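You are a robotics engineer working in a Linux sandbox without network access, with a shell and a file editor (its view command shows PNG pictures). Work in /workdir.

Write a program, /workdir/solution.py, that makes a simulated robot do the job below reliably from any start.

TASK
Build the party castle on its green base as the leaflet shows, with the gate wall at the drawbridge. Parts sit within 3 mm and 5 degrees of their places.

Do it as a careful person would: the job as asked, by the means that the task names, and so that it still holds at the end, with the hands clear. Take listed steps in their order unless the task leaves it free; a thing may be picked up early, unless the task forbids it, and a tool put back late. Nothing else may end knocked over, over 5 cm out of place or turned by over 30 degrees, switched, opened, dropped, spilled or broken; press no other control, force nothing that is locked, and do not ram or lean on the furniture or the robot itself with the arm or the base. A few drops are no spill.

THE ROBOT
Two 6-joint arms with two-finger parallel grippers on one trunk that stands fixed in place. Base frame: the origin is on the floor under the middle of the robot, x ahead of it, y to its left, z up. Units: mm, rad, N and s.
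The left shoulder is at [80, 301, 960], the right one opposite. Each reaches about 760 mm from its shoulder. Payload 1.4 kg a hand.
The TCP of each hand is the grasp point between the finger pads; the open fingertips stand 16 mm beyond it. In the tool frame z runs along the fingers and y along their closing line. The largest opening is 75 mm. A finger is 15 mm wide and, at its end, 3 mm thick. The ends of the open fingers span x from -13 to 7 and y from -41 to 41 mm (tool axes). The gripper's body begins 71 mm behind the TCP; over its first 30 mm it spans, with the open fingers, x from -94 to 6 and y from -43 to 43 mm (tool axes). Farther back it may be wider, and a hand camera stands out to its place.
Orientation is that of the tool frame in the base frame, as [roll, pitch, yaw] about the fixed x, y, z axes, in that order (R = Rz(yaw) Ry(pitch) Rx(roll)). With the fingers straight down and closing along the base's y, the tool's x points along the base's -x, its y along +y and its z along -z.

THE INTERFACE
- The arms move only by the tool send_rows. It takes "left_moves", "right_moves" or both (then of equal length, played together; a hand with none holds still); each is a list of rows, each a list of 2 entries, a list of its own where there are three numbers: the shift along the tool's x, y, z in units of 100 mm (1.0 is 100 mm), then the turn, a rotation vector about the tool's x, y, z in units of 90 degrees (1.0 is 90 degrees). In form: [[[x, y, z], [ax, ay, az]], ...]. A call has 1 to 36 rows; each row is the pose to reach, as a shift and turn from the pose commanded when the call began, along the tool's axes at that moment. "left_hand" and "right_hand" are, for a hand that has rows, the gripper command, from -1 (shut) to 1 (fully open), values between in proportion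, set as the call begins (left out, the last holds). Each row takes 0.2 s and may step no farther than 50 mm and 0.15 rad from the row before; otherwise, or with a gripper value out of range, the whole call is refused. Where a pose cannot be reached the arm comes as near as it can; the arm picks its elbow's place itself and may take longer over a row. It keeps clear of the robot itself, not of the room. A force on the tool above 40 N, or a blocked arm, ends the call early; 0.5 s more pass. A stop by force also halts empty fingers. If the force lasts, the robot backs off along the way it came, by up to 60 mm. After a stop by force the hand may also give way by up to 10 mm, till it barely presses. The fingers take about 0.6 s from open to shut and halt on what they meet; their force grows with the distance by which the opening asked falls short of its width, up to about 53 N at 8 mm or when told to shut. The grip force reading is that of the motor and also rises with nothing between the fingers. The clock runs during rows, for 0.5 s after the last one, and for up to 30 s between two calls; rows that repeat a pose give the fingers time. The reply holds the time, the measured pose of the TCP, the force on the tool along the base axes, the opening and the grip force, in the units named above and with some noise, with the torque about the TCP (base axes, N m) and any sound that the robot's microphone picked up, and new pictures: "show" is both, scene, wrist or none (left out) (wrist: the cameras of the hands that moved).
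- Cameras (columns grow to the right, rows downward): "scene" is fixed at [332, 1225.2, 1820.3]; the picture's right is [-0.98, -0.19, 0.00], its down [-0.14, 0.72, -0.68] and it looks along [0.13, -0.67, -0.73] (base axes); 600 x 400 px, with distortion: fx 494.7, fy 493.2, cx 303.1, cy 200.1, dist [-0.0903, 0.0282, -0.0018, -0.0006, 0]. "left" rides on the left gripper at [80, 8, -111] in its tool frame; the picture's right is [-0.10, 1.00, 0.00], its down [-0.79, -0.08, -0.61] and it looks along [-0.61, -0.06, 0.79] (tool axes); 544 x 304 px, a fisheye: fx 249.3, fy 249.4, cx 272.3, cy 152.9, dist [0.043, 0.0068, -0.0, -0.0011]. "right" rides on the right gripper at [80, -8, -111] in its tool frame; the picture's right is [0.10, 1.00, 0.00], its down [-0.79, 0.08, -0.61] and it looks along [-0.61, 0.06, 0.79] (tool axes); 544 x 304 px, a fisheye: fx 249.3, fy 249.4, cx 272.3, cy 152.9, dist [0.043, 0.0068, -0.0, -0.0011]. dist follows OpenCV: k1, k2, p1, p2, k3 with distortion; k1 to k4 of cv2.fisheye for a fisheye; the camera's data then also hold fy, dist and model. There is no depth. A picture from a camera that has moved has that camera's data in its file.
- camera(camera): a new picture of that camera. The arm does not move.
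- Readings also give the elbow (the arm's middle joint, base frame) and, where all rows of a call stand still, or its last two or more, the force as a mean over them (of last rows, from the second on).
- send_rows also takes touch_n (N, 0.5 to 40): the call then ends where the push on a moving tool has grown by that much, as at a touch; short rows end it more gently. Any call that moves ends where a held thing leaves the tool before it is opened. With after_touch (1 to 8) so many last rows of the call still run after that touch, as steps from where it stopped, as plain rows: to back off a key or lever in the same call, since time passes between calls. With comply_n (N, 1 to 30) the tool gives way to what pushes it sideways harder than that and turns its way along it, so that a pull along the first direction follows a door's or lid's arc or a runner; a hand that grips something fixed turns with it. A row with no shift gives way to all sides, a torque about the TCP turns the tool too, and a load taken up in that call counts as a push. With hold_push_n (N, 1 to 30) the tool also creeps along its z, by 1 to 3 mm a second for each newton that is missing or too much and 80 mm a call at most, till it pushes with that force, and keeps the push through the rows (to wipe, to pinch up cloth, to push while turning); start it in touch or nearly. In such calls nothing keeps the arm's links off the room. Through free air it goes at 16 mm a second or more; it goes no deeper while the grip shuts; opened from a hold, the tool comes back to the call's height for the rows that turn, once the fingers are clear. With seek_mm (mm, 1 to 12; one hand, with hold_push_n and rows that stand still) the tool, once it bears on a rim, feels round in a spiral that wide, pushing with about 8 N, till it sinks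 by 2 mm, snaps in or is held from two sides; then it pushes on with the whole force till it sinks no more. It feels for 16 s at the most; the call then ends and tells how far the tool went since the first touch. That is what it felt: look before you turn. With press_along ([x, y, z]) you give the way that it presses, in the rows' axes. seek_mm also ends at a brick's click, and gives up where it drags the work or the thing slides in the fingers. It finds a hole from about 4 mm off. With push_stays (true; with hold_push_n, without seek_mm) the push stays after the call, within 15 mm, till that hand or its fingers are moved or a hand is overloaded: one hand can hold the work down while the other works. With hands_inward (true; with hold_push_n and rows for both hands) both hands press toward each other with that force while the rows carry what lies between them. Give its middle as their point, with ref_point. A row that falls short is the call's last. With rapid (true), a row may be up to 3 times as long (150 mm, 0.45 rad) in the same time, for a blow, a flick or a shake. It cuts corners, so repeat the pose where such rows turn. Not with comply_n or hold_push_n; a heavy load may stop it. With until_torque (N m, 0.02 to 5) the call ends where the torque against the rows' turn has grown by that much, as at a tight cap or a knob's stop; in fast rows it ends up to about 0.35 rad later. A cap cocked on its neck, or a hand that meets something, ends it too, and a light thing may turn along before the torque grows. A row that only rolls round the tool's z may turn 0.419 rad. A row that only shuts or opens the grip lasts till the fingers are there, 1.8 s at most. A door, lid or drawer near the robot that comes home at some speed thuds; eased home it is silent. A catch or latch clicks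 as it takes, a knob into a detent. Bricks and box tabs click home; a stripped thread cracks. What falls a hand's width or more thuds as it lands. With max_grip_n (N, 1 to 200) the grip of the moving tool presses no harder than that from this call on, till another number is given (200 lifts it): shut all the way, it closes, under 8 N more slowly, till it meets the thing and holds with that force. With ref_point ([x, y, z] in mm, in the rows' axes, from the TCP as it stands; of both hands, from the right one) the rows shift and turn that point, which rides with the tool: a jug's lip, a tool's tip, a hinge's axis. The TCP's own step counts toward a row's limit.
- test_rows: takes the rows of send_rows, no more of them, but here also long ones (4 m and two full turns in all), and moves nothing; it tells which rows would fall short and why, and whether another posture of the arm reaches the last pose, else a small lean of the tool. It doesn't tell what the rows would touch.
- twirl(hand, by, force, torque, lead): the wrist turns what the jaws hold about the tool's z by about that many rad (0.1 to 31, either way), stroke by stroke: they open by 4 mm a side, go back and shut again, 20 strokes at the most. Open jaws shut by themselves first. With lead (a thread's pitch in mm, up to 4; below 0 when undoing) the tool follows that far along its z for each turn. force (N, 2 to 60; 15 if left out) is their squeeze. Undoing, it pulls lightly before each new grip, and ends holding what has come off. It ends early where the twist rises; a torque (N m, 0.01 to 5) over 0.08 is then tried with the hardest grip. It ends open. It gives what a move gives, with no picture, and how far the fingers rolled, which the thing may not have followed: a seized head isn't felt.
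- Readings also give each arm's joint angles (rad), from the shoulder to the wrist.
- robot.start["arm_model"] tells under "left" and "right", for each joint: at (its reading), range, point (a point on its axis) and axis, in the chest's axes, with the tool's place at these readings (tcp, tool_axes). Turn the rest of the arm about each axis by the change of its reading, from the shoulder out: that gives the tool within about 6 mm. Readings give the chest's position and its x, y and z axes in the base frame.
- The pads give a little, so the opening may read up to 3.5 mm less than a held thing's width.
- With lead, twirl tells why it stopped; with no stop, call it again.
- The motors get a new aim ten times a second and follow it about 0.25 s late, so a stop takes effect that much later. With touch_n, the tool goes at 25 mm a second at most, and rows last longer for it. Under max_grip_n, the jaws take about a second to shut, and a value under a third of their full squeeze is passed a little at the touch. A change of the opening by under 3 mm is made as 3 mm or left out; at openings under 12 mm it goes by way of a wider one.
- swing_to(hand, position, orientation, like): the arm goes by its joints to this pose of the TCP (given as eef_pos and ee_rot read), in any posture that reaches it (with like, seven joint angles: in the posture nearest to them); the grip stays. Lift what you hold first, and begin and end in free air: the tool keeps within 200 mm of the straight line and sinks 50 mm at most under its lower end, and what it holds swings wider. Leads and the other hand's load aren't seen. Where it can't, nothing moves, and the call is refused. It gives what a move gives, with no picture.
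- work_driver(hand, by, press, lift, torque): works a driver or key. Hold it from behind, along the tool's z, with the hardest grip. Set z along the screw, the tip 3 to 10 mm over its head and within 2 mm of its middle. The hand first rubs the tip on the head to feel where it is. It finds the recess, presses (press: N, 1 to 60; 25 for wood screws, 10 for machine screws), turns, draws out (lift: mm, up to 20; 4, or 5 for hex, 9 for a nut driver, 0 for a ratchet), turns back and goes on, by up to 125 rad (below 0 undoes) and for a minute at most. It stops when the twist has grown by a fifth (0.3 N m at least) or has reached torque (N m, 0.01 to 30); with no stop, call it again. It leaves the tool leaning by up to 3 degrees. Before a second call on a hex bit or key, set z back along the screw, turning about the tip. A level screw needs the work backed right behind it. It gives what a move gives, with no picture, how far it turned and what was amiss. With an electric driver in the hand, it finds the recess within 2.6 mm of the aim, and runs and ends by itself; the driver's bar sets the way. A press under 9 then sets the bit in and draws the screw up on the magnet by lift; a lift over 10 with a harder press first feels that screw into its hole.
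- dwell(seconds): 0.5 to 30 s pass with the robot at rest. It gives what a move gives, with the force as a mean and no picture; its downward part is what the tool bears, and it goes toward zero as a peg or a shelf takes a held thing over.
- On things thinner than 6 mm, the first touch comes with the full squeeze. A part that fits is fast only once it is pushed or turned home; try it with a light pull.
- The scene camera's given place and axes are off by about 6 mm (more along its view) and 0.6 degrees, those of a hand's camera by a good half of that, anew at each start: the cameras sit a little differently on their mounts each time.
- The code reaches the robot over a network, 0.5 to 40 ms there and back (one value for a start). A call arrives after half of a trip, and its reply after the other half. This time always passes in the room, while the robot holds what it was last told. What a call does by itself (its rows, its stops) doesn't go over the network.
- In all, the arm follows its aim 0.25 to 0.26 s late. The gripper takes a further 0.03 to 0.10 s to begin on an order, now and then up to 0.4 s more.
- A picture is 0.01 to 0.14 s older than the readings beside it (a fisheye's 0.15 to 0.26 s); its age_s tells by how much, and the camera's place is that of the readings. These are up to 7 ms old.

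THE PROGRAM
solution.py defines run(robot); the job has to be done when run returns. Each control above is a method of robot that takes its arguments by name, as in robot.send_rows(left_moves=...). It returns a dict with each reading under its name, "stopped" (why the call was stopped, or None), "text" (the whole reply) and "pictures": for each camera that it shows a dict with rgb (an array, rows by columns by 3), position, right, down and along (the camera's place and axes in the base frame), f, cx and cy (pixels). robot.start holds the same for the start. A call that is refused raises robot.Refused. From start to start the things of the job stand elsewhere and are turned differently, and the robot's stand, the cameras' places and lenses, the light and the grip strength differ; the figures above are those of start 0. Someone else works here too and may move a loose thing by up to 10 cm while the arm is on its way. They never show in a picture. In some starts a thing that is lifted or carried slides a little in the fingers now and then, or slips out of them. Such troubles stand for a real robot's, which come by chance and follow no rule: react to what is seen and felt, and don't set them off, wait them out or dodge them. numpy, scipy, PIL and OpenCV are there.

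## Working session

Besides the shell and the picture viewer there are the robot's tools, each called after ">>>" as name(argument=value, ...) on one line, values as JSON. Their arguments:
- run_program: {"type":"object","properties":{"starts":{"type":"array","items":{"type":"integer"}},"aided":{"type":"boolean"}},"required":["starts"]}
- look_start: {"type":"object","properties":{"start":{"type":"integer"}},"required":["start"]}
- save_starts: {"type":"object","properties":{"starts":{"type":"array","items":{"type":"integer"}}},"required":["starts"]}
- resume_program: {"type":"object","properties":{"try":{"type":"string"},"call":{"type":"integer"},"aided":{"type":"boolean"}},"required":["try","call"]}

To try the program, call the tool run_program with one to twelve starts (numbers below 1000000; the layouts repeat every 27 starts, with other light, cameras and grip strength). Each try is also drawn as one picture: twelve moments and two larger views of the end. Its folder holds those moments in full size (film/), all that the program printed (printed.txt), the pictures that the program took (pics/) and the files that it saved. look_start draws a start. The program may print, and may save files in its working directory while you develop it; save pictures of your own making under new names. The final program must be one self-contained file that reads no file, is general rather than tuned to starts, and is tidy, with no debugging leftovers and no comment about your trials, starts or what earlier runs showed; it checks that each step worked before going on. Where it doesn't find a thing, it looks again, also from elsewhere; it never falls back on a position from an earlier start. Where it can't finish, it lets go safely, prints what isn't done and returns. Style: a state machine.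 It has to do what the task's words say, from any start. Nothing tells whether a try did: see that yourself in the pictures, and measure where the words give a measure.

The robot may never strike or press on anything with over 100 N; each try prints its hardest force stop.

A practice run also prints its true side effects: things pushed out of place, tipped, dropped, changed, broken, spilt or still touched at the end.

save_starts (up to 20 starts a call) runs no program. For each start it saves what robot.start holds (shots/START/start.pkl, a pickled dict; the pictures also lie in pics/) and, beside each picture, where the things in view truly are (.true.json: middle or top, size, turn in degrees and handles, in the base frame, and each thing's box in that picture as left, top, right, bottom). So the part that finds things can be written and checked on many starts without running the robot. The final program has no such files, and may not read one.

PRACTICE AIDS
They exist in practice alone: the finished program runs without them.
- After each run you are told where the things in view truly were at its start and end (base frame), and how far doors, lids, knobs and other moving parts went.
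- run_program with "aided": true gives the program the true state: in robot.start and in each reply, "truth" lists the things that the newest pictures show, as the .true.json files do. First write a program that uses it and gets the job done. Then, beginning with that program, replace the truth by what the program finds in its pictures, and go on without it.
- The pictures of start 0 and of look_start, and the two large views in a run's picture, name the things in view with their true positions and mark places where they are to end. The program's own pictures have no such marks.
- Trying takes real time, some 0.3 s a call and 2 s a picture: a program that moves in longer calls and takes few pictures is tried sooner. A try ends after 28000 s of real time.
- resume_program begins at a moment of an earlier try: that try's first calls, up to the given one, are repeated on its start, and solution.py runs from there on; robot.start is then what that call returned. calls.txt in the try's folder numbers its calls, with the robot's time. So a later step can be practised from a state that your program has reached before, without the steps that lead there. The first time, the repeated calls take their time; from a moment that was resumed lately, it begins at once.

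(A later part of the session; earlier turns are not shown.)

>>> run_program(starts=[1024,1025,1026,1027,1028,1029,1030,1031,1032,1033,1034,1035])

```text
start 1024: the program ran to its end; ended at 1687 s after 1046 calls; force stops 0; side effects: none; picture: runs/080_start1024/film.png
truly, at the start (base frame, mm): castle base middle [505.0, 53.0, 739.0], turned -104.0 degrees; castle tower middle [483.0, 582.0, 785.0], turned -138.0 degrees; castle wall middle [548.0, -190.0, 770.0], turned -90.0 degrees; tower roof middle [367.0, 460.0, 762.0], turned -102.0 degrees; castle flag middle [437.0, 263.0, 769.0], turned -90.0 degrees; castle tower middle [535.0, 365.0, 794.0], turned -94.0 degrees; castle wall middle [424.0, -189.0, 770.0], turned -90.0 degrees; tower roof middle [433.0, -320.0, 766.0], turned -70.0 degrees; castle flag middle [499.0, 263.0, 769.0], turned -90.0 degrees; castle tower middle [716.0, 561.0, 752.0], turned 149.0 degrees; castle wall middle [610.0, -191.0, 770.0], turned -90.0 degrees; tower roof middle [596.0, -410.0, 757.0], turned -106.0 degrees; castle flag middle [561.0, 263.0, 769.0], turned -90.0 degrees; castle tower middle [659.0, 361.0, 794.0], turned -6.0 degrees; gate wall middle [486.0, -190.0, 778.0], turned -90.0 degrees; tower roof middle [449.0, 444.0, 766.0], turned -2.0 degrees
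truly, at the end (base frame, mm): castle base middle [505.0, 53.0, 739.0], turned -104.0 degrees; castle tower middle [594.0, 104.0, 795.0], turned 166.0 degrees; castle wall middle [492.0, -16.0, 779.0], turned 166.0 degrees; tower roof middle [424.0, 1.0, 867.0], turned -112.0 degrees; castle flag middle [556.0, -49.0, 904.0], turned -104.0 degrees; castle tower middle [458.0, 137.0, 795.0], turned 166.0 degrees; castle wall middle [525.0, 120.0, 779.0], turned -14.0 degrees; tower roof middle [458.0, 137.0, 867.0], turned 7.0 degrees; castle flag middle [454.0, 121.0, 904.0], turned -104.0 degrees; castle tower middle [425.0, 1.0, 795.0], turned 76.0 degrees; castle wall middle [577.0, 36.0, 779.0], turned -104.0 degrees; tower roof middle [560.0, -33.0, 867.0], turned 29.0 degrees; castle flag middle [420.0, -16.0, 904.0], turned -104.0 degrees; castle tower middle [561.0, -33.0, 795.0], turned -13.0 degrees; gate wall middle [441.0, 68.0, 787.0], turned -104.0 degrees; tower roof middle [594.0, 104.0, 867.0], turned -92.0 degrees
grasp: left hand out of reach, approached as far as the arm can: row 4 (row 4: joint 4 at its end (1 is at the shoulder); short by 8.0 mm and 0.0 rad)
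The castle is built.

start 1025: the program ran to its end; ended at 1515 s after 938 calls; force stops 0; side effects: none; picture: runs/080_start1025/film.png
truly, at the start (base frame, mm): castle base middle [400.0, 100.0, 739.0], turned -90.0 degrees; castle tower middle [351.0, 648.0, 785.0], turned 94.0 degrees; castle wall middle [411.0, -155.0, 770.0], turned -90.0 degrees; tower roof middle [285.0, 500.0, 766.0], turned -90.0 degrees; castle flag middle [287.0, 313.0, 769.0], turned -90.0 degrees; castle tower middle [393.0, 475.0, 794.0], turned 87.0 degrees; castle wall middle [287.0, -155.0, 770.0], turned -90.0 degrees; tower roof middle [229.0, -143.0, 764.0], turned 174.0 degrees; castle flag middle [349.0, 313.0, 769.0], turned -90.0 degrees; castle tower middle [507.0, 609.0, 785.0], turned 83.0 degrees; castle wall middle [473.0, -155.0, 770.0], turned -90.0 degrees; tower roof middle [259.0, -360.0, 763.0], turned -68.0 degrees; castle flag middle [411.0, 313.0, 769.0], turned -90.0 degrees; castle tower middle [570.0, 414.0, 779.0], turned -168.0 degrees; gate wall middle [349.0, -155.0, 778.0], turned -90.0 degrees; tower roof middle [219.0, 409.0, 762.0], turned -173.0 degrees
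truly, at the end (base frame, mm): castle base middle [400.0, 100.0, 739.0], turned -90.0 degrees; castle tower middle [335.0, 30.0, 795.0], turned 0.0 degrees; castle wall middle [404.0, 170.0, 779.0], turned 0.0 degrees; tower roof middle [335.0, 31.0, 867.0], turned 104.0 degrees; castle flag middle [334.0, 154.0, 904.0], turned -89.0 degrees; castle tower middle [335.0, 170.0, 795.0], turned -90.0 degrees; castle wall middle [475.0, 100.0, 779.0], turned -90.0 degrees; tower roof middle [334.0, 171.0, 867.0], turned -123.0 degrees; castle flag middle [334.0, 14.0, 904.0], turned -92.0 degrees; castle tower middle [475.0, 170.0, 795.0], turned -90.0 degrees; castle wall middle [405.0, 29.0, 779.0], turned 180.0 degrees; tower roof middle [475.0, 29.0, 867.0], turned 41.0 degrees; castle flag middle [474.0, 153.0, 904.0], turned -90.0 degrees; castle tower middle [476.0, 30.0, 795.0], turned 180.0 degrees; gate wall middle [334.0, 100.0, 787.0], turned -90.0 degrees; tower roof middle [474.0, 170.0, 867.0], turned -80.0 degrees
The castle is built.

start 1026: the program ran to its end; ended at 1184 s after 735 calls; force stops 0; side effects: none; picture: runs/080_start1026/film.png
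truly, at the start (base frame, mm): castle base middle [500.0, 100.0, 739.0], turned -90.0 degrees; castle tower middle [474.0, 573.0, 785.0], turned 91.0 degrees; castle wall middle [511.0, -155.0, 770.0], turned -90.0 degrees; tower roof middle [436.0, 648.0, 757.0], turned 170.0 degrees; castle flag middle [387.0, 313.0, 769.0], turned -90.0 degrees; castle tower middle [490.0, 486.0, 794.0], turned 140.0 degrees; castle wall middle [387.0, -155.0, 770.0], turned -90.0 degrees; tower roof middle [402.0, -300.0, 766.0], turned -147.0 degrees; castle flag middle [449.0, 313.0, 769.0], turned -90.0 degrees; castle tower middle [513.0, 633.0, 752.0], turned 13.0 degrees; castle wall middle [573.0, -155.0, 770.0], turned -90.0 degrees; tower roof middle [680.0, -348.0, 757.0], turned -140.0 degrees; castle flag middle [511.0, 313.0, 769.0], turned -90.0 degrees; castle tower middle [604.0, 404.0, 794.0], turned -18.0 degrees; gate wall middle [449.0, -155.0, 778.0], turned -90.0 degrees; tower roof middle [327.0, 205.0, 757.0], turned -148.0 degrees
truly, at the end (base frame, mm): castle base middle [500.0, 100.0, 739.0], turned -90.0 degrees; castle tower middle [435.0, 30.0, 795.0], turned 0.0 degrees; castle wall middle [574.0, 101.0, 779.0], turned -90.0 degrees; tower roof middle [575.0, 170.0, 867.0], turned -153.0 degrees; castle flag middle [387.0, 313.0, 769.0], turned -90.0 degrees; castle tower middle [575.0, 30.0, 795.0], turned 91.0 degrees; castle wall middle [504.0, 170.0, 779.0], turned 0.0 degrees; tower roof middle [575.0, 30.0, 867.0], turned -75.0 degrees; castle flag middle [449.0, 313.0, 769.0], turned -90.0 degrees; castle tower middle [575.0, 170.0, 795.0], turned 180.0 degrees; castle wall middle [504.0, 30.0, 779.0], turned 180.0 degrees; tower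 roof middle [859.0, -413.0, 748.0], turned 164.0 degrees; castle flag middle [511.0, 313.0, 769.0], turned -90.0 degrees; castle tower middle [435.0, 170.0, 795.0], turned -90.0 degrees; gate wall middle [434.0, 100.0, 787.0], turned -90.0 degrees; tower roof middle [435.0, 31.0, 867.0], turned 104.0 degrees
carry: stopped in row 6 (right hand): the held thing left the tool; the commanded pose is now the measured one
carry: stopped in row 5 (left hand): the held thing left the tool; the commanded pose is now the measured one
Not done: front left roof, front left flag, front right flag, back right flag, back left flag

start 1027: the program ran to its end; ended at 1655 s after 1028 calls; force stops 1, the hardest at 40 N; side effects: none; picture: runs/080_start1027/film.png
truly, at the start (base frame, mm): castle base middle [514.0, 89.0, 739.0], turned -110.0 degrees; castle tower middle [444.0, 639.0, 785.0], turned 105.0 degrees; castle wall middle [567.0, -152.0, 770.0], turned -89.0 degrees; tower roof middle [460.0, 527.0, 766.0], turned 61.0 degrees; castle flag middle [437.0, 313.0, 769.0], turned -90.0 degrees; castle tower middle [535.0, 415.0, 794.0], turned -94.0 degrees; castle wall middle [443.0, -155.0, 770.0], turned -89.0 degrees; tower roof middle [400.0, -289.0, 766.0], turned -7.0 degrees; castle flag middle [499.0, 313.0, 769.0], turned -90.0 degrees; castle tower middle [608.0, 603.0, 785.0], turned 53.0 degrees; castle wall middle [629.0, -151.0, 770.0], turned -89.0 degrees; tower roof middle [369.0, -176.0, 757.0], turned -2.0 degrees; castle flag middle [561.0, 313.0, 769.0], turned -90.0 degrees; castle tower middle [707.0, 479.0, 785.0], turned 78.0 degrees; gate wall middle [505.0, -154.0, 778.0], turned -89.0 degrees; tower roof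 middle [370.0, 339.0, 762.0], turned 121.0 degrees
truly, at the end (base frame, mm): castle base middle [514.0, 89.0, 739.0], turned -110.0 degrees; castle tower middle [608.0, 129.0, 795.0], turned 70.0 degrees; castle wall middle [585.0, 64.0, 779.0], turned -110.0 degrees; tower roof middle [609.0, 128.0, 867.0], turned -5.0 degrees; castle flag middle [554.0, -18.0, 904.0], turned -110.0 degrees; castle tower middle [477.0, 177.0, 795.0], turned 159.0 degrees; castle wall middle [543.0, 153.0, 779.0], turned -20.0 degrees; tower roof middle [559.0, -2.0, 867.0], turned -5.0 degrees; castle flag middle [422.0, 30.0, 904.0], turned -110.0 degrees; castle tower middle [560.0, -3.0, 795.0], turned -20.0 degrees; castle wall middle [495.0, 21.0, 779.0], turned 160.0 degrees; tower roof middle [477.0, 177.0, 867.0], turned -77.0 degrees; castle flag middle [470.0, 161.0, 904.0], turned -112.0 degrees; castle tower middle [429.0, 46.0, 795.0], turned 69.0 degrees; gate wall middle [453.0, 111.0, 787.0], turned -110.0 degrees; tower roof middle [428.0, 46.0, 867.0], turned 12.0 degrees
grasp: stopped in row 1 (right hand): the force on the tool passed its limit at 40 N (the readings are from after the stop); the commanded pose is now the measured one
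The castle is built.

start 1028: the program ran to its end; ended at 1464 s after 905 calls; force stops 0; side effects: none; picture: runs/080_start1028/film.png
truly, at the start (base frame, mm): castle base middle [379.0, 66.0, 739.0], turned -167.0 degrees; castle tower middle [398.0, 470.0, 794.0], turned 98.0 degrees; castle wall middle [412.0, -201.0, 770.0], turned -87.0 degrees; tower roof middle [260.0, 456.0, 766.0], turned 92.0 degrees; castle flag middle [287.0, 263.0, 769.0], turned -90.0 degrees; castle tower middle [447.0, 370.0, 794.0], turned -128.0 degrees; castle wall middle [288.0, -208.0, 770.0], turned -87.0 degrees; tower roof middle [224.0, -200.0, 763.0], turned 97.0 degrees; castle flag middle [349.0, 263.0, 769.0], turned -90.0 degrees; castle tower middle [568.0, 514.0, 785.0], turned 75.0 degrees; castle wall middle [474.0, -198.0, 770.0], turned -87.0 degrees; tower roof middle [329.0, -354.0, 766.0], turned 102.0 degrees; castle flag middle [411.0, 263.0, 769.0], turned -90.0 degrees; castle tower middle [326.0, 553.0, 785.0], turned -63.0 degrees; gate wall middle [350.0, -205.0, 778.0], turned -87.0 degrees; tower roof middle [226.0, 262.0, 763.0], turned -55.0 degrees
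truly, at the end (base frame, mm): castle base middle [379.0, 66.0, 739.0], turned -167.0 degrees; castle tower middle [327.0, -23.0, 795.0], turned -77.0 degrees; castle wall middle [395.0, -8.0, 779.0], turned -167.0 degrees; tower roof middle [465.0, 8.0, 867.0], turned -105.0 degrees; castle flag middle [448.0, 5.0, 904.0], turned -168.0 degrees; castle tower middle [464.0, 8.0, 795.0], turned -167.0 degrees; castle wall middle [448.0, 76.0, 779.0], turned -77.0 degrees; tower roof middle [326.0, -23.0, 867.0], turned 4.0 degrees; castle flag middle [416.0, 141.0, 904.0], turned -167.0 degrees; castle tower middle [296.0, 114.0, 795.0], turned 13.0 degrees; castle wall middle [311.0, 45.0, 779.0], turned -77.0 degrees; tower roof middle [432.0, 145.0, 867.0], turned 58.0 degrees; castle flag middle [310.0, -26.0, 904.0], turned -169.0 degrees; castle tower middle [433.0, 145.0, 795.0], turned -167.0 degrees; gate wall middle [363.0, 129.0, 787.0], turned -167.0 degrees; tower roof middle [295.0, 114.0, 867.0], turned 31.0 degrees
The castle is built.

start 1029: the program ran to its end; ended at 1423 s after 897 calls; force stops 0; side effects: none; picture: runs/080_start1029/film.png
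truly, at the start (base frame, mm): castle base middle [426.0, 105.0, 739.0], turned -8.0 degrees; castle tower middle [458.0, 508.0, 794.0], turned 86.0 degrees; castle wall middle [459.0, -173.0, 770.0], turned -93.0 degrees; tower roof middle [335.0, 500.0, 766.0], turned -90.0 degrees; castle flag middle [337.0, 313.0, 769.0], turned -90.0 degrees; castle tower middle [483.0, 413.0, 794.0], turned -44.0 degrees; castle wall middle [336.0, -168.0, 770.0], turned -93.0 degrees; tower roof middle [337.0, -278.0, 766.0], turned 167.0 degrees; castle flag middle [399.0, 313.0, 769.0], turned -90.0 degrees; castle tower middle [569.0, 500.0, 794.0], turned -76.0 degrees; castle wall middle [521.0, -176.0, 770.0], turned -93.0 degrees; tower roof middle [434.0, -336.0, 766.0], turned -11.0 degrees; castle flag middle [461.0, 313.0, 769.0], turned -90.0 degrees; castle tower middle [369.0, 650.0, 785.0], turned 77.0 degrees; gate wall middle [398.0, -171.0, 778.0], turned -93.0 degrees; tower roof middle [274.0, 338.0, 763.0], turned 165.0 degrees
truly, at the end (base frame, mm): castle base middle [426.0, 105.0, 739.0], turned -8.0 degrees; castle tower middle [505.0, 170.0, 795.0], turned -8.0 degrees; castle wall middle [357.0, 118.0, 779.0], turned -97.0 degrees; tower roof middle [487.0, 31.0, 867.0], turned -130.0 degrees; castle flag middle [364.0, 49.0, 904.0], turned -5.0 degrees; castle tower middle [487.0, 31.0, 795.0], turned -97.0 degrees; castle wall middle [435.0, 178.0, 779.0], turned -7.0 degrees; tower roof middle [504.0, 170.0, 867.0], turned 175.0 degrees; castle flag middle [383.0, 186.0, 904.0], turned -8.0 degrees; castle tower middle [366.0, 188.0, 795.0], turned -98.0 degrees; castle wall middle [496.0, 100.0, 779.0], turned -97.0 degrees; tower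 roof middle [348.0, 50.0, 867.0], turned 11.0 degrees; castle flag middle [503.0, 29.0, 904.0], turned -9.0 degrees; castle tower middle [348.0, 49.0, 795.0], turned -8.0 degrees; gate wall middle [418.0, 40.0, 787.0], turned 172.0 degrees; tower roof middle [366.0, 188.0, 867.0], turned -94.0 degrees
The castle is built.

start 1030: the program ran to its end; ended at 1587 s after 994 calls; force stops 0; side effects: none; picture: runs/080_start1030/film.png
truly, at the start (base frame, mm): castle base middle [500.0, 50.0, 739.0], turned -90.0 degrees; castle tower middle [575.0, 619.0, 785.0], turned -45.0 degrees; castle wall middle [503.0, -216.0, 770.0], turned -93.0 degrees; tower roof middle [406.0, 455.0, 766.0], turned 14.0 degrees; castle flag middle [387.0, 263.0, 769.0], turned -90.0 degrees; castle tower middle [485.0, 365.0, 794.0], turned -94.0 degrees; castle wall middle [379.0, -208.0, 770.0], turned -93.0 degrees; tower roof middle [371.0, -309.0, 766.0], turned -118.0 degrees; castle flag middle [449.0, 263.0, 769.0], turned -90.0 degrees; castle tower middle [547.0, 536.0, 785.0], turned 173.0 degrees; castle wall middle [565.0, -219.0, 770.0], turned -93.0 degrees; tower roof middle [667.0, -401.0, 757.0], turned 125.0 degrees; castle flag middle [511.0, 263.0, 769.0], turned -90.0 degrees; castle tower middle [584.0, 356.0, 794.0], turned 78.0 degrees; gate wall middle [441.0, -212.0, 778.0], turned -93.0 degrees; tower roof middle [329.0, 357.0, 764.0], turned 171.0 degrees
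truly, at the end (base frame, mm): castle base middle [500.0, 50.0, 739.0], turned -90.0 degrees; castle tower middle [575.0, -20.0, 795.0], turned -90.0 degrees; castle wall middle [575.0, 50.0, 779.0], turned -90.0 degrees; tower roof middle [576.0, 120.0, 867.0], turned 2.0 degrees; castle flag middle [575.0, -37.0, 904.0], turned -90.0 degrees; castle tower middle [435.0, -20.0, 795.0], turned 180.0 degrees; castle wall middle [504.0, 120.0, 779.0], turned 0.0 degrees; tower roof middle [434.0, 120.0, 867.0], turned -58.0 degrees; castle flag middle [435.0, -36.0, 904.0], turned -88.0 degrees; castle tower middle [575.0, 120.0, 795.0], turned 179.0 degrees; castle wall middle [505.0, -20.0, 779.0], turned -180.0 degrees; tower roof middle [575.0, -20.0, 867.0], turned 164.0 degrees; castle flag middle [434.0, 104.0, 904.0], turned -92.0 degrees; castle tower middle [435.0, 120.0, 795.0], turned 0.0 degrees; gate wall middle [435.0, 50.0, 787.0], turned -90.0 degrees; tower roof middle [435.0, -19.0, 867.0], turned -144.0 degrees
The castle is built.

start 1031: the program ran to its end; ended at 1495 s after 911 calls; force stops 0; side effects: none; picture: runs/080_start1031/film.png
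truly, at the start (base frame, mm): castle base middle [500.0, 50.0, 739.0], turned -90.0 degrees; castle tower middle [597.0, 359.0, 794.0], turned 127.0 degrees; castle wall middle [501.0, -186.0, 770.0], turned -78.0 degrees; tower roof middle [377.0, 525.0, 761.0], turned -91.0 degrees; castle flag middle [387.0, 263.0, 769.0], turned -90.0 degrees; castle tower middle [443.0, 357.0, 794.0], turned 7.0 degrees; castle wall middle [380.0, -212.0, 770.0], turned -78.0 degrees; tower roof middle [336.0, -333.0, 762.0], turned -35.0 degrees; castle flag middle [449.0, 263.0, 769.0], turned -90.0 degrees; castle tower middle [662.0, 504.0, 785.0], turned -7.0 degrees; castle wall middle [562.0, -172.0, 770.0], turned -78.0 degrees; tower roof middle [486.0, -365.0, 766.0], turned -103.0 degrees; castle flag middle [511.0, 263.0, 769.0], turned -90.0 degrees; castle tower middle [533.0, 598.0, 785.0], turned 107.0 degrees; gate wall middle [441.0, -199.0, 778.0], turned -78.0 degrees; tower roof middle [343.0, 198.0, 757.0], turned -172.0 degrees
truly, at the end (base frame, mm): castle base middle [500.0, 50.0, 739.0], turned -90.0 degrees; castle tower middle [575.0, 120.0, 795.0], turned 90.0 degrees; castle wall middle [504.0, 120.0, 779.0], turned -180.0 degrees; tower roof middle [435.0, -19.0, 867.0], turned 90.0 degrees; castle flag middle [576.0, -37.0, 904.0], turned -88.0 degrees; castle tower middle [435.0, 120.0, 795.0], turned -91.0 degrees; castle wall middle [575.0, 50.0, 779.0], turned -90.0 degrees; tower roof middle [434.0, 120.0, 867.0], turned -91.0 degrees; castle flag middle [434.0, -36.0, 904.0], turned -91.0 degrees; castle tower middle [575.0, -20.0, 795.0], turned 0.0 degrees; castle wall middle [505.0, -20.0, 779.0], turned -180.0 degrees; tower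 roof middle [576.0, -20.0, 867.0], turned -13.0 degrees; castle flag middle [435.0, 103.0, 904.0], turned -88.0 degrees; castle tower middle [435.0, -20.0, 795.0], turned 90.0 degrees; gate wall middle [434.0, 50.0, 787.0], turned -90.0 degrees; tower roof middle [574.0, 120.0, 867.0], turned 141.0 degrees
The castle is built.

start 1032: the program ran to its end; ended at 1462 s after 931 calls; force stops 0; side effects: none; picture: runs/080_start1032/film.png
truly, at the start (base frame, mm): castle base middle [475.0, 27.0, 739.0], turned -166.0 degrees; castle tower middle [383.0, 535.0, 752.0], turned 32.0 degrees; castle wall middle [517.0, -204.0, 770.0], turned -90.0 degrees; tower roof middle [572.0, 582.0, 757.0], turned -58.0 degrees; castle flag middle [397.0, 233.0, 769.0], turned -85.0 degrees; castle tower middle [461.0, 315.0, 794.0], turned 139.0 degrees; castle wall middle [393.0, -205.0, 770.0], turned -90.0 degrees; tower roof middle [528.0, -342.0, 766.0], turned -129.0 degrees; castle flag middle [459.0, 239.0, 769.0], turned -85.0 degrees; castle tower middle [320.0, 586.0, 785.0], turned 143.0 degrees; castle wall middle [579.0, -204.0, 770.0], turned -90.0 degrees; tower roof middle [701.0, -340.0, 757.0], turned 7.0 degrees; castle flag middle [520.0, 245.0, 769.0], turned -85.0 degrees; castle tower middle [680.0, 438.0, 752.0], turned -52.0 degrees; gate wall middle [455.0, -205.0, 778.0], turned -90.0 degrees; tower roof middle [326.0, 326.0, 763.0], turned 30.0 degrees
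truly, at the end (base frame, mm): castle base middle [475.0, 27.0, 739.0], turned -166.0 degrees; castle tower middle [391.0, 73.0, 795.0], turned -76.0 degrees; castle wall middle [408.0, 6.0, 779.0], turned -76.0 degrees; tower roof middle [562.0, -29.0, 867.0], turned -141.0 degrees; castle flag middle [546.0, -33.0, 904.0], turned -166.0 degrees; castle tower middle [561.0, -28.0, 795.0], turned 14.0 degrees; castle wall middle [545.0, 40.0, 779.0], turned -76.0 degrees; tower roof middle [425.0, -62.0, 867.0], turned -141.0 degrees; castle flag middle [374.0, 69.0, 904.0], turned -165.0 degrees; castle tower middle [527.0, 108.0, 795.0], turned 15.0 degrees; castle wall middle [492.0, -45.0, 779.0], turned -166.0 degrees; tower roof middle [527.0, 108.0, 867.0], turned 55.0 degrees; castle flag middle [408.0, -66.0, 904.0], turned -166.0 degrees; castle tower middle [425.0, -62.0, 795.0], turned -77.0 degrees; gate wall middle [459.0, 90.0, 787.0], turned -165.0 degrees; tower roof middle [391.0, 73.0, 867.0], turned -47.0 degrees
The castle is built.

start 1033: the program ran to its end; ended at 1272 s after 809 calls; force stops 0; side effects: none; picture: runs/080_start1033/film.png
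truly, at the start (base frame, mm): castle base middle [489.0, 43.0, 739.0], turned -130.0 degrees; castle tower middle [569.0, 388.0, 794.0], turned -88.0 degrees; castle wall middle [522.0, -220.0, 770.0], turned -95.0 degrees; tower roof middle [590.0, 589.0, 757.0], turned -94.0 degrees; castle flag middle [387.0, 263.0, 769.0], turned -90.0 degrees; castle tower middle [485.0, 365.0, 794.0], turned -94.0 degrees; castle wall middle [399.0, -209.0, 770.0], turned -95.0 degrees; tower roof middle [420.0, -346.0, 766.0], turned -95.0 degrees; castle flag middle [449.0, 263.0, 769.0], turned -90.0 degrees; castle tower middle [456.0, 602.0, 785.0], turned 8.0 degrees; castle wall middle [584.0, -225.0, 770.0], turned -95.0 degrees; tower roof middle [530.0, -389.0, 766.0], turned -68.0 degrees; castle flag middle [511.0, 263.0, 769.0], turned -90.0 degrees; castle tower middle [678.0, 523.0, 785.0], turned -163.0 degrees; gate wall middle [461.0, -214.0, 778.0], turned -95.0 degrees; tower roof middle [325.0, 339.0, 763.0], turned -145.0 degrees
truly, at the end (base frame, mm): castle base middle [489.0, 43.0, 739.0], turned -130.0 degrees; castle tower middle [394.0, 31.0, 795.0], turned 140.0 degrees; castle wall middle [449.0, -15.0, 779.0], turned 140.0 degrees; tower roof middle [592.0, 49.0, 867.0], turned 175.0 degrees; castle flag middle [490.0, -72.0, 904.0], turned -130.0 degrees; castle tower middle [502.0, -59.0, 795.0], turned -130.0 degrees; castle wall middle [537.0, 94.0, 779.0], turned -39.0 degrees; tower roof middle [501.0, -59.0, 867.0], turned -88.0 degrees; castle flag middle [581.0, 36.0, 904.0], turned -132.0 degrees; castle tower middle [484.0, 138.0, 795.0], turned -40.0 degrees; castle wall middle [547.0, -5.0, 779.0], turned -130.0 degrees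; tower roof middle [483.0, 138.0, 867.0], turned -60.0 degrees; castle flag middle [383.0, 19.0, 904.0], turned -131.0 degrees; castle tower middle [592.0, 49.0, 795.0], turned 140.0 degrees; gate wall middle [439.0, 84.0, 787.0], turned -129.0 degrees; tower roof middle [394.0, 31.0, 867.0], turned 53.0 degrees
The castle is built.

start 1034: the program ran to its end; ended at 1373 s after 840 calls; force stops 0; side effects: none; picture: runs/080_start1034/film.png
truly, at the start (base frame, mm): castle base middle [394.0, 15.0, 739.0], turned -82.0 degrees; castle tower middle [577.0, 301.0, 752.0], turned 53.0 degrees; castle wall middle [410.0, -242.0, 770.0], turned -96.0 degrees; tower roof middle [429.0, 404.0, 766.0], turned 95.0 degrees; castle flag middle [287.0, 213.0, 769.0], turned -90.0 degrees; castle tower middle [360.0, 302.0, 794.0], turned -99.0 degrees; castle wall middle [287.0, -229.0, 770.0], turned -96.0 degrees; tower roof middle [219.0, -251.0, 762.0], turned -89.0 degrees; castle flag middle [349.0, 213.0, 769.0], turned -90.0 degrees; castle tower middle [310.0, 495.0, 785.0], turned 56.0 degrees; castle wall middle [472.0, -248.0, 770.0], turned -96.0 degrees; tower roof middle [456.0, -435.0, 766.0], turned 120.0 degrees; castle flag middle [411.0, 213.0, 769.0], turned -90.0 degrees; castle tower middle [544.0, 483.0, 785.0], turned 94.0 degrees; gate wall middle [348.0, -236.0, 778.0], turned -96.0 degrees; tower roof middle [285.0, 315.0, 766.0], turned -90.0 degrees
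truly, at the end (base frame, mm): castle base middle [394.0, 15.0, 739.0], turned -82.0 degrees; castle tower middle [458.0, 96.0, 795.0], turned 8.0 degrees; castle wall middle [468.0, 27.0, 779.0], turned -82.0 degrees; tower roof middle [457.0, 96.0, 867.0], turned -77.0 degrees; castle flag middle [321.0, 59.0, 904.0], turned -81.0 degrees; castle tower middle [319.0, 76.0, 795.0], turned 98.0 degrees; castle wall middle [408.0, -53.0, 779.0], turned -172.0 degrees; tower roof middle [478.0, -43.0, 867.0], turned 82.0 degrees; castle flag middle [480.0, -59.0, 904.0], turned -82.0 degrees; castle tower middle [339.0, -63.0, 795.0], turned 8.0 degrees; castle wall middle [388.0, 86.0, 779.0], turned -172.0 degrees; tower roof middle [319.0, 76.0, 867.0], turned 160.0 degrees; castle flag middle [342.0, -79.0, 904.0], turned -82.0 degrees; castle tower middle [478.0, -43.0, 795.0], turned 8.0 degrees; gate wall middle [329.0, 6.0, 787.0], turned -82.0 degrees; tower roof middle [339.0, -62.0, 867.0], turned -83.0 degrees
The castle is built.

start 1035: the program ran to its end; ended at 1474 s after 906 calls; force stops 0; side effects: none; picture: runs/080_start1035/film.png
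truly, at the start (base frame, mm): castle base middle [501.0, 48.0, 739.0], turned 71.0 degrees; castle tower middle [448.0, 581.0, 785.0], turned -156.0 degrees; castle wall middle [501.0, -193.0, 770.0], turned -89.0 degrees; tower roof middle [664.0, 397.0, 757.0], turned -89.0 degrees; castle flag middle [387.0, 263.0, 769.0], turned -90.0 degrees; castle tower middle [541.0, 358.0, 794.0], turned -14.0 degrees; castle wall middle [377.0, -195.0, 770.0], turned -89.0 degrees; tower roof middle [381.0, -319.0, 766.0], turned 29.0 degrees; castle flag middle [449.0, 263.0, 769.0], turned -90.0 degrees; castle tower middle [655.0, 601.0, 785.0], turned 37.0 degrees; castle wall middle [563.0, -193.0, 770.0], turned -89.0 degrees; tower roof middle [691.0, -371.0, 757.0], turned 15.0 degrees; castle flag middle [511.0, 263.0, 769.0], turned -90.0 degrees; castle tower middle [488.0, 463.0, 794.0], turned -90.0 degrees; gate wall middle [439.0, -194.0, 778.0], turned -89.0 degrees; tower roof middle [387.0, 429.0, 766.0], turned -164.0 degrees
truly, at the end (base frame, mm): castle base middle [501.0, 48.0, 739.0], turned 71.0 degrees; castle tower middle [452.0, 139.0, 795.0], turned 71.0 degrees; castle wall middle [473.0, -17.0, 779.0], turned 161.0 degrees; tower roof middle [585.0, 93.0, 867.0], turned -108.0 degrees; castle flag middle [546.0, -24.0, 904.0], turned 72.0 degrees; castle tower middle [585.0, 93.0, 795.0], turned -19.0 degrees; castle wall middle [518.0, 116.0, 779.0], turned -19.0 degrees; tower roof middle [540.0, -40.0, 867.0], turned 71.0 degrees; castle flag middle [412.0, 22.0, 904.0], turned 72.0 degrees; castle tower middle [407.0, 6.0, 795.0], turned -19.0 degrees; castle wall middle [430.0, 73.0, 779.0], turned -109.0 degrees; tower roof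 middle [452.0, 139.0, 867.0], turned 76.0 degrees; castle flag middle [457.0, 155.0, 904.0], turned 71.0 degrees; castle tower middle [540.0, -39.0, 795.0], turned -109.0 degrees; gate wall middle [562.0, 26.0, 787.0], turned -109.0 degrees; tower roof middle [407.0, 6.0, 867.0], turned 146.0 degrees
line_up: the front left flag doesn't go in
The castle is built.
```

```bash
cd /workdir; head -c 700 dev/end_067.txt; echo; cat dev/check_end.py; cat runs/080_start1026/printed.txt; ls runs/080_start1026 runs/080_start1026/film; ls runs/080_start1026/pics | wc -l
```

```text
1000|514 89 -110|477 177 795 -20,584 62 779 -111,609 129 867 -9,553 -19 904 -110,608 128 795 -110,542 153 779 -20,559 -3 867 19,422 31 904 -110,560 -2 795 -20,494 22 779 160,476 176 867 -15,470 161 904 -111,429 46 795 70,453 111 787 -110,428 47 867 11
1001|379 66 -167|432 145 795 13,395 -7 779 -167,463 9 867 -104,447 5 904 -166,327 -23 795 103,448 77 779 -77,327 -22 867 7,415 141 904 -167,296 113 795 -77,311 46 779 -77,432 145 867 55,310 -26 904 -167,464 9 795 -167,363 129 787 -167,295 114 867 33
1002|426 105 -8|505 170 795 82,495 100 779 -98,486 31 867 -142,383 186 904 -8,487 31 795 -97,435 179 779 -7,504 170 867 164,503 28 904 -8,366 188 795 -98,357 118 779 -97,347 49 867 -53,364 47 904 -7
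import numpy as np, sys
# each line: start | base x y yaw | then, in the order that the truth lists them: x y z yaw of T W R F T W R F T W R F T G R
ORDER='TWRFTWRFTWRFTGR'
S=[(-70,-65),(70,-65),(70,75),(-70,75)]
GOALS={'T':[(x,y,795,0,90) for x,y in S],'R':[(x,y,867,0,0) for x,y in S],'F':[(x+16.5,y,904,0,360) for x,y in S],
       'W':[(-70,5,779,90,180),(70,5,779,90,180),(0,75,779,0,180)],'G':[(0,-65,787,0,180)]}
for line in open(sys.argv[1]):
    if not line.strip(): continue
    n,b,rest=line.split('|'); bx,by,ba=map(float,b.split()); a=np.radians(ba); c,s=np.cos(a),np.sin(a)
    worst={}; used=set()
    for k,e in zip(ORDER,rest.split(',')):
        x,y,z,yaw=map(float,e.split()); p=np.array([c*(x-bx)+s*(y-by),-s*(x-bx)+c*(y-by),z])
        i,g=min(enumerate(GOALS[k]),key=lambda g:np.linalg.norm(p-g[1][:3])); used.add((k,i))
        d=np.linalg.norm(p-g[:3]); t=abs((yaw-ba-g[3]+g[4]/2)%g[4]-g[4]/2) if g[4] else 0
        w=worst.get(k,(0,0)); worst[k]=(max(w[0],d),max(w[1],t))
    ok=len(used)==15 and all(d<3 and t<5 for d,t in worst.values())
    print(n,'OK ' if ok else 'BAD',' '.join(f'{k} {d:.1f}mm/{t:.0f}deg' for k,(d,t) in worst.items()))
carry: stopped in row 6 (right hand): the held thing left the tool; the commanded pose is now the measured one
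carry: stopped in row 5 (left hand): the held thing left the tool; the commanded pose is now the measured one
Not done: front left roof, front left flag, front right flag, back right flag, back left flag
runs/080_start1026:
calls.txt
film
film.png
pics
printed.txt
solution.py

runs/080_start1026/film:
00_0s.png
01_42s.png
02_84s.png
03_123s.png
04_180s.png
05_292s.png
06_367s.png
07_519s.png
08_721s.png
09_895s.png
10_1050s.png
11_1184s.png
622
```

View /workdir/runs/080_start1026/film.png

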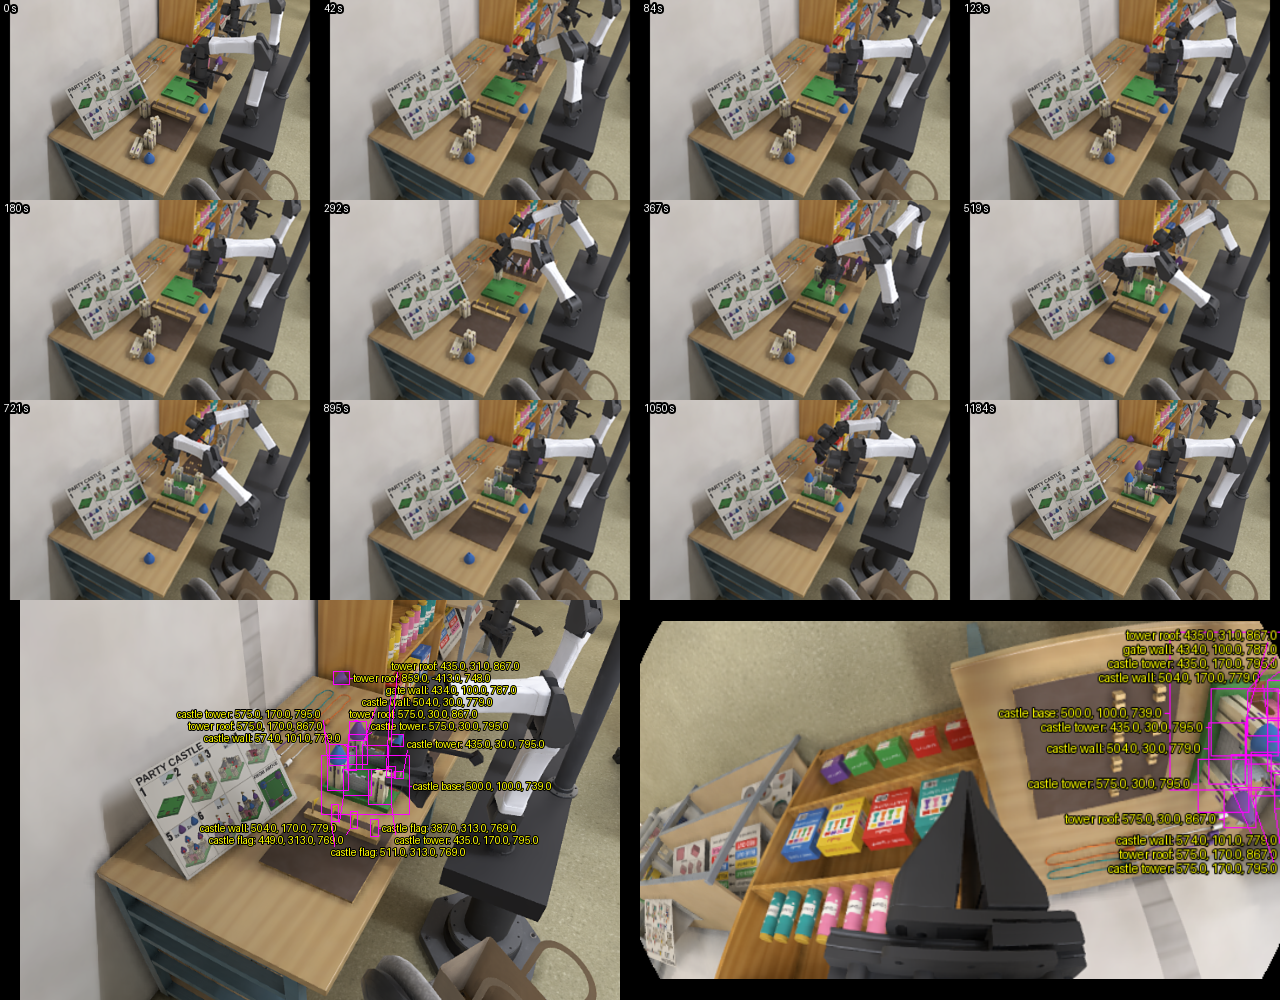

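```bash
cd /workdir; cat > dev/end_080.txt <<'E'
1024|505 53 -104|594 104 795 166,492 -16 779 166,424 1 867 -112,556 -49 904 -104,458 137 795 166,525 120 779 -14,458 137 867 7,454 121 904 -104,425 1 795 76,577 36 779 -104,560 -33 867 29,420 -16 904 -104,561 -33 795 -13,441 68 787 -104,594 104 867 -92
1025|400 100 -90|335 30 795 0,404 170 779 0,335 31 867 104,334 154 904 -89,335 170 795 -90,475 100 779 -90,334 171 867 -123,334 14 904 -92,475 170 795 -90,405 29 779 180,475 29 867 41,474 153 904 -90,476 30 795 180,334 100 787 -90,474 170 867 -80
1027|514 89 -110|608 129 795 70,585 64 779 -110,609 128 867 -5,554 -18 904 -110,477 177 795 159,543 153 779 -20,559 -2 867 -5,422 30 904 -110,560 -3 795 -20,495 21 779 160,477 177 867 -77,470 161 904 -112,429 46 795 69,453 111 787 -110,428 46 867 12
1028|379 66 -167|327 -23 795 -77,395 -8 779 -167,465 8 867 -105,448 5 904 -168,464 8 795 -167,448 76 779 -77,326 -23 867 4,416 141 904 -167,296 114 795 13,311 45 779 -77,432 145 867 58,310 -26 904 -169,433 145 795 -167,363 129 787 -167,295 114 867 31
1029|426 105 -8|505 170 795 -8,357 118 779 -97,487 31 867 -130,364 49 904 -5,487 31 795 -97,435 178 779 -7,504 170 867 175,383 186 904 -8,366 188 795 -98,496 100 779 -97,348 50 867 11,503 29 904 -9,348 49 795 -8,418 40 787 172,366 188 867 -94
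1030|500 50 -90|575 -20 795 -90,575 50 779 -90,576 120 867 2,575 -37 904 -90,435 -20 795 180,504 120 779 0,434 120 867 -58,435 -36 904 -88,575 120 795 179,505 -20 779 -180,575 -20 867 164,434 104 904 -92,435 120 795 0,435 50 787 -90,435 -19 867 -144
1031|500 50 -90|575 120 795 90,504 120 779 -180,435 -19 867 90,576 -37 904 -88,435 120 795 -91,575 50 779 -90,434 120 867 -91,434 -36 904 -91,575 -20 795 0,505 -20 779 -180,576 -20 867 -13,435 103 904 -88,435 -20 795 90,434 50 787 -90,574 120 867 141
1032|475 27 -166|391 73 795 -76,408 6 779 -76,562 -29 867 -141,546 -33 904 -166,561 -28 795 14,545 40 779 -76,425 -62 867 -141,374 69 904 -165,527 108 795 15,492 -45 779 -166,527 108 867 55,408 -66 904 -166,425 -62 795 -77,459 90 787 -165,391 73 867 -47
1033|489 43 -130|394 31 795 140,449 -15 779 140,592 49 867 175,490 -72 904 -130,502 -59 795 -130,537 94 779 -39,501 -59 867 -88,581 36 904 -132,484 138 795 -40,547 -5 779 -130,483 138 867 -60,383 19 904 -131,592 49 795 140,439 84 787 -129,394 31 867 53
1034|394 15 -82|458 96 795 8,468 27 779 -82,457 96 867 -77,321 59 904 -81,319 76 795 98,408 -53 779 -172,478 -43 867 82,480 -59 904 -82,339 -63 795 8,388 86 779 -172,319 76 867 160,342 -79 904 -82,478 -43 795 8,329 6 787 -82,339 -62 867 -83
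1035|501 48 71|452 139 795 71,473 -17 779 161,585 93 867 -108,546 -24 904 72,585 93 795 -19,518 116 779 -19,540 -40 867 71,412 22 904 72,407 6 795 -19,430 73 779 -109,452 139 867 76,457 155 904 71,540 -39 795 -109,562 26 787 -109,407 6 867 146
E
python3 dev/check_end.py dev/end_080.txt; cat dev/t105.py | head -30; python3 dev/t105.py 080 dev/end_080.txt; grep -n -v "send_rows$\|camera$\|swing_to$" runs/080_start1027/calls.txt | head
```

```text
1024 OK  T 1.4mm/1deg W 1.8mm/0deg R 1.4mm/0deg F 1.3mm/0deg G 1.2mm/0deg
1025 OK  T 1.0mm/0deg W 1.0mm/0deg R 1.4mm/0deg F 1.1mm/2deg G 1.0mm/0deg
1027 OK  T 0.8mm/1deg W 0.8mm/0deg R 1.6mm/0deg F 1.3mm/2deg G 0.2mm/0deg
1028 OK  T 0.7mm/0deg W 1.3mm/0deg R 1.7mm/0deg F 1.7mm/2deg G 1.4mm/0deg
1029 OK  T 1.5mm/1deg W 1.9mm/1deg R 1.8mm/0deg F 0.9mm/3deg G 1.2mm/0deg
1030 OK  T 0.0mm/1deg W 1.0mm/0deg R 1.0mm/0deg F 1.1mm/2deg G 0.0mm/0deg
1031 OK  T 0.0mm/1deg W 1.0mm/0deg R 1.0mm/0deg F 1.1mm/2deg G 1.0mm/0deg
1032 OK  T 1.0mm/1deg W 1.4mm/0deg R 1.0mm/0deg F 1.4mm/1deg G 0.3mm/1deg
1033 OK  T 0.8mm/0deg W 1.6mm/1deg R 1.3mm/0deg F 1.0mm/2deg G 0.8mm/1deg
1034 OK  T 1.4mm/0deg W 1.6mm/0deg R 2.0mm/0deg F 1.3mm/1deg G 0.6mm/0deg
1035 OK  T 1.0mm/0deg W 1.1mm/0deg R 1.0mm/0deg F 1.5mm/1deg G 1.0mm/0deg
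import cv2,glob,numpy as np,os,json,sys
# for each try, the steepest late hand picture of the castle, turned so that the base's +x points right and the drawbridge is at the bottom
B={l.split('|')[0]:list(map(float,l.split('|')[1].split())) for l in open(sys.argv[2]) if l.strip()}
tiles=[]
for d in sorted(glob.glob(f'/workdir/runs/{sys.argv[1]}_*')):
    n=d.split('start')[1]; bx,by,ba=B[n]; c=np.array([bx,by,860.])
    P=sorted((p for p in glob.glob(d+'/pics/*.png') if 'scene' not in p),key=lambda p:int(os.path.basename(p).split('_')[0]))[-12:]
    def score(p):
        j=json.load(open(p[:-3]+'json')); v=c-j['position']; r=np.linalg.norm(v); v/=r
        return -v[2]*0.6+v@j['along']+min(r,300)/600
    p=max(P,key=score); im=cv2.imread(p); j=json.load(open(p[:-3]+'json'))
    R=np.array([j['right'],j['down'],j['along']]); z=(c-j['position']); r=np.linalg.norm(z); z/=r
    x=np.array([np.cos(np.radians(ba)),np.sin(np.radians(ba)),0]); x-=z*(x@z); x/=np.linalg.norm(x); y=np.cross(z,x)
    u,v=np.meshgrid(*[np.linspace(-165,165,380)/r]*2); rays=(u[...,None]*x+v[...,None]*y+z)@R.T
    th=np.arctan2(np.hypot(rays[...,0],rays[...,1]),rays[...,2]); k=j['dist']; td=th*(1+k[0]*th**2+k[1]*th**4+k[2]*th**6+k[3]*th**8); h=np.hypot(rays[...,0],rays[...,1])+1e-9
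    t=cv2.remap(im,(j['cx']+j['f']*td*rays[...,0]/h).astype('f4'),(j['cy']+j['f']*td*rays[...,1]/h).astype('f4'),cv2.INTER_CUBIC)
    cv2.putText(t,n,(5,20),0,.7,(0,255,255),2); tiles.append(t)
while len(tiles)%4: tiles.append(0*tiles[0])
cv2.imwrite('/workdir/viz/end.png',np.vstack([np.hstack(tiles[i:i+4]) for i in range(0,len(tiles),4)]))Traceback (most recent call last):
  File "/workdir/dev/t105.py", line 6, in <module>
    n=d.split('start')[1]; bx,by,ba=B[n]; c=np.array([bx,by,860.])
                                    ~^^^
KeyError: '1026'
```

```bash
cd /workdir; (cat dev/end_080.txt; echo "1026|500 100 -90|") > /tmp/e80.txt; python3 dev/t105.py 080 /tmp/e80.txt; cat dev/t106.py | head -20; tail -3 runs/080_start1027/calls.txt
```

```text
import cv2,glob,numpy as np,os,json,sys
# the flag that the truth leaves out: the late picture that shows it best; and the last film frame
S=[(-70,-65),(70,-65),(70,75),(-70,75)]; N=['FL','FR','BR','BL']; tiles=[]; ends=[]
for l in open(sys.argv[2]):
    n,b,rest=l.split('|'); bx,by,ba=map(float,b.split()); a=np.radians(ba); X=np.array([np.cos(a),np.sin(a),0]); Y=np.array([-X[1],X[0],0])
    F=[np.array(list(map(float,e.split()))[:3]) for k,e in zip('TWRFTWRFTWRFTGR',rest.split(',')) if k=='F']
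    C=[np.array([bx,by,904])+X*(x+16)+Y*y for x,y in S]; i=max(range(4),key=lambda i:min(np.linalg.norm(C[i]-f) for f in F)); c=C[i]-X*8
    d=f'/workdir/runs/{sys.argv[1]}_start{n}'
    P=sorted((p for p in glob.glob(d+'/pics/*.png') if 'scene' not in p),key=lambda p:int(os.path.basename(p).split('_')[0]))[-10:]
    def crop(p):
        im=cv2.imread(p); j=json.load(open(p[:-3]+'json')); R=np.array([j['right'],j['down'],j['along']]); z=c-j['position']; r=np.linalg.norm(z); z/=r
        x=X-z*(X@z); x/=np.linalg.norm(x); y=np.cross(z,x)
        u,v=np.meshgrid(*[np.linspace(-75,75,250)/r]*2); rays=(u[...,None]*x+v[...,None]*y+z)@R.T
        h=np.hypot(rays[...,0],rays[...,1])+1e-9; th=np.arctan2(h,rays[...,2]); k=j['dist']; td=th*(1+k[0]*th**2+k[1]*th**4+k[2]*th**6+k[3]*th**8)
        t=cv2.remap(im,(j['cx']+j['f']*td*rays[...,0]/h).astype('f4'),(j['cy']+j['f']*td*rays[...,1]/h).astype('f4'),cv2.INTER_CUBIC)
        H=cv2.cvtColor(t,cv2.COLOR_BGR2HSV)[50:200,50:200].astype(int)
        return ((abs(H[...,0]-24)<5)&(H[...,1]>150)&(H[...,2]>90)).sum()*min(1,230/r)-0.2*(H[...,2]<70).sum(),t
    t=max(map(crop,P),key=lambda e:e[0])[1]; cv2.putText(t,n+' '+N[i],(5,20),0,.6,(0,255,255),2); tiles.append(t)
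while len(tiles)%6: tiles.append(0*tiles[0])
cv2.imwrite('/workdir/viz/end.png',np.vstack([np.hstack(tiles[i:i+6]) for i in range(0,len(tiles),6)]))
1026 1647.2 s camera
1027 1654.3 s send_rows
1028 1655.1 s swing_to
```

View /workdir/viz/end.png

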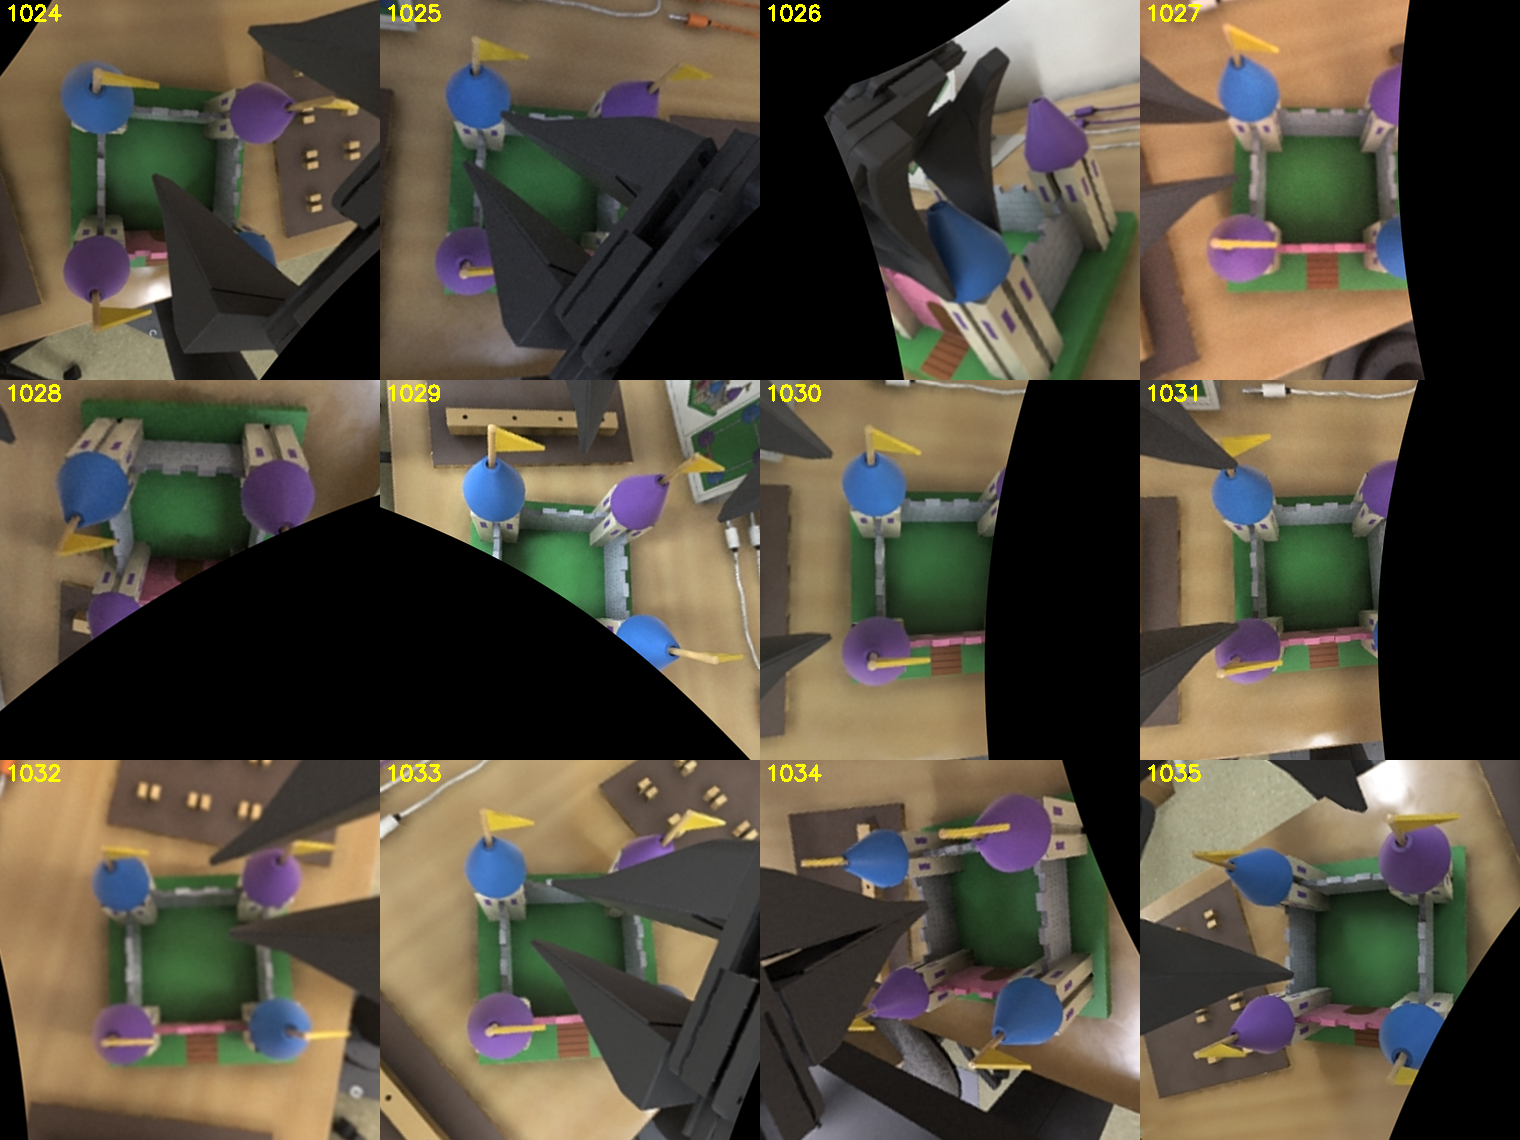

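```bash
cd /workdir; python3 dev/t106.py 080 dev/end_080.txt; ls runs/080_start1027/pics | tail -5; python3 - <<'E'
import glob,json,os,numpy as np
for run in ('080_start1027','067_start1000'):
    P=sorted(glob.glob(f'/workdir/runs/{run}/pics/*_right.json'),key=lambda p:int(os.path.basename(p).split('_')[0]))
    print(run,len(P))
    for p in P:
        j=json.load(open(p)); 
        if j['position'][1]>150: print(os.path.basename(p),np.round(j['position']),np.round(j['along'],2))
E
```

```text
993_right.png
995_right.json
995_right.png
999_left.json
999_left.png
080_start1027 207
859_right.json [357. 173. 808.] [0.47 0.85 0.24]
861_right.json [365. 193. 771.] [0.49 0.82 0.28]
863_right.json [374. 209. 756.] [0.49 0.82 0.3 ]
993_right.json [146. 158. 957.] [1.   0.02 0.03]
067_start1000 195
843_right.json [358. 171. 797.] [0.47 0.84 0.27]
845_right.json [369. 200. 772.] [0.48 0.82 0.3 ]
847_right.json [376. 210. 759.] [0.48 0.82 0.3 ]
958_right.json [241. 187. 908.] [ 0.97 -0.22  0.14]
```

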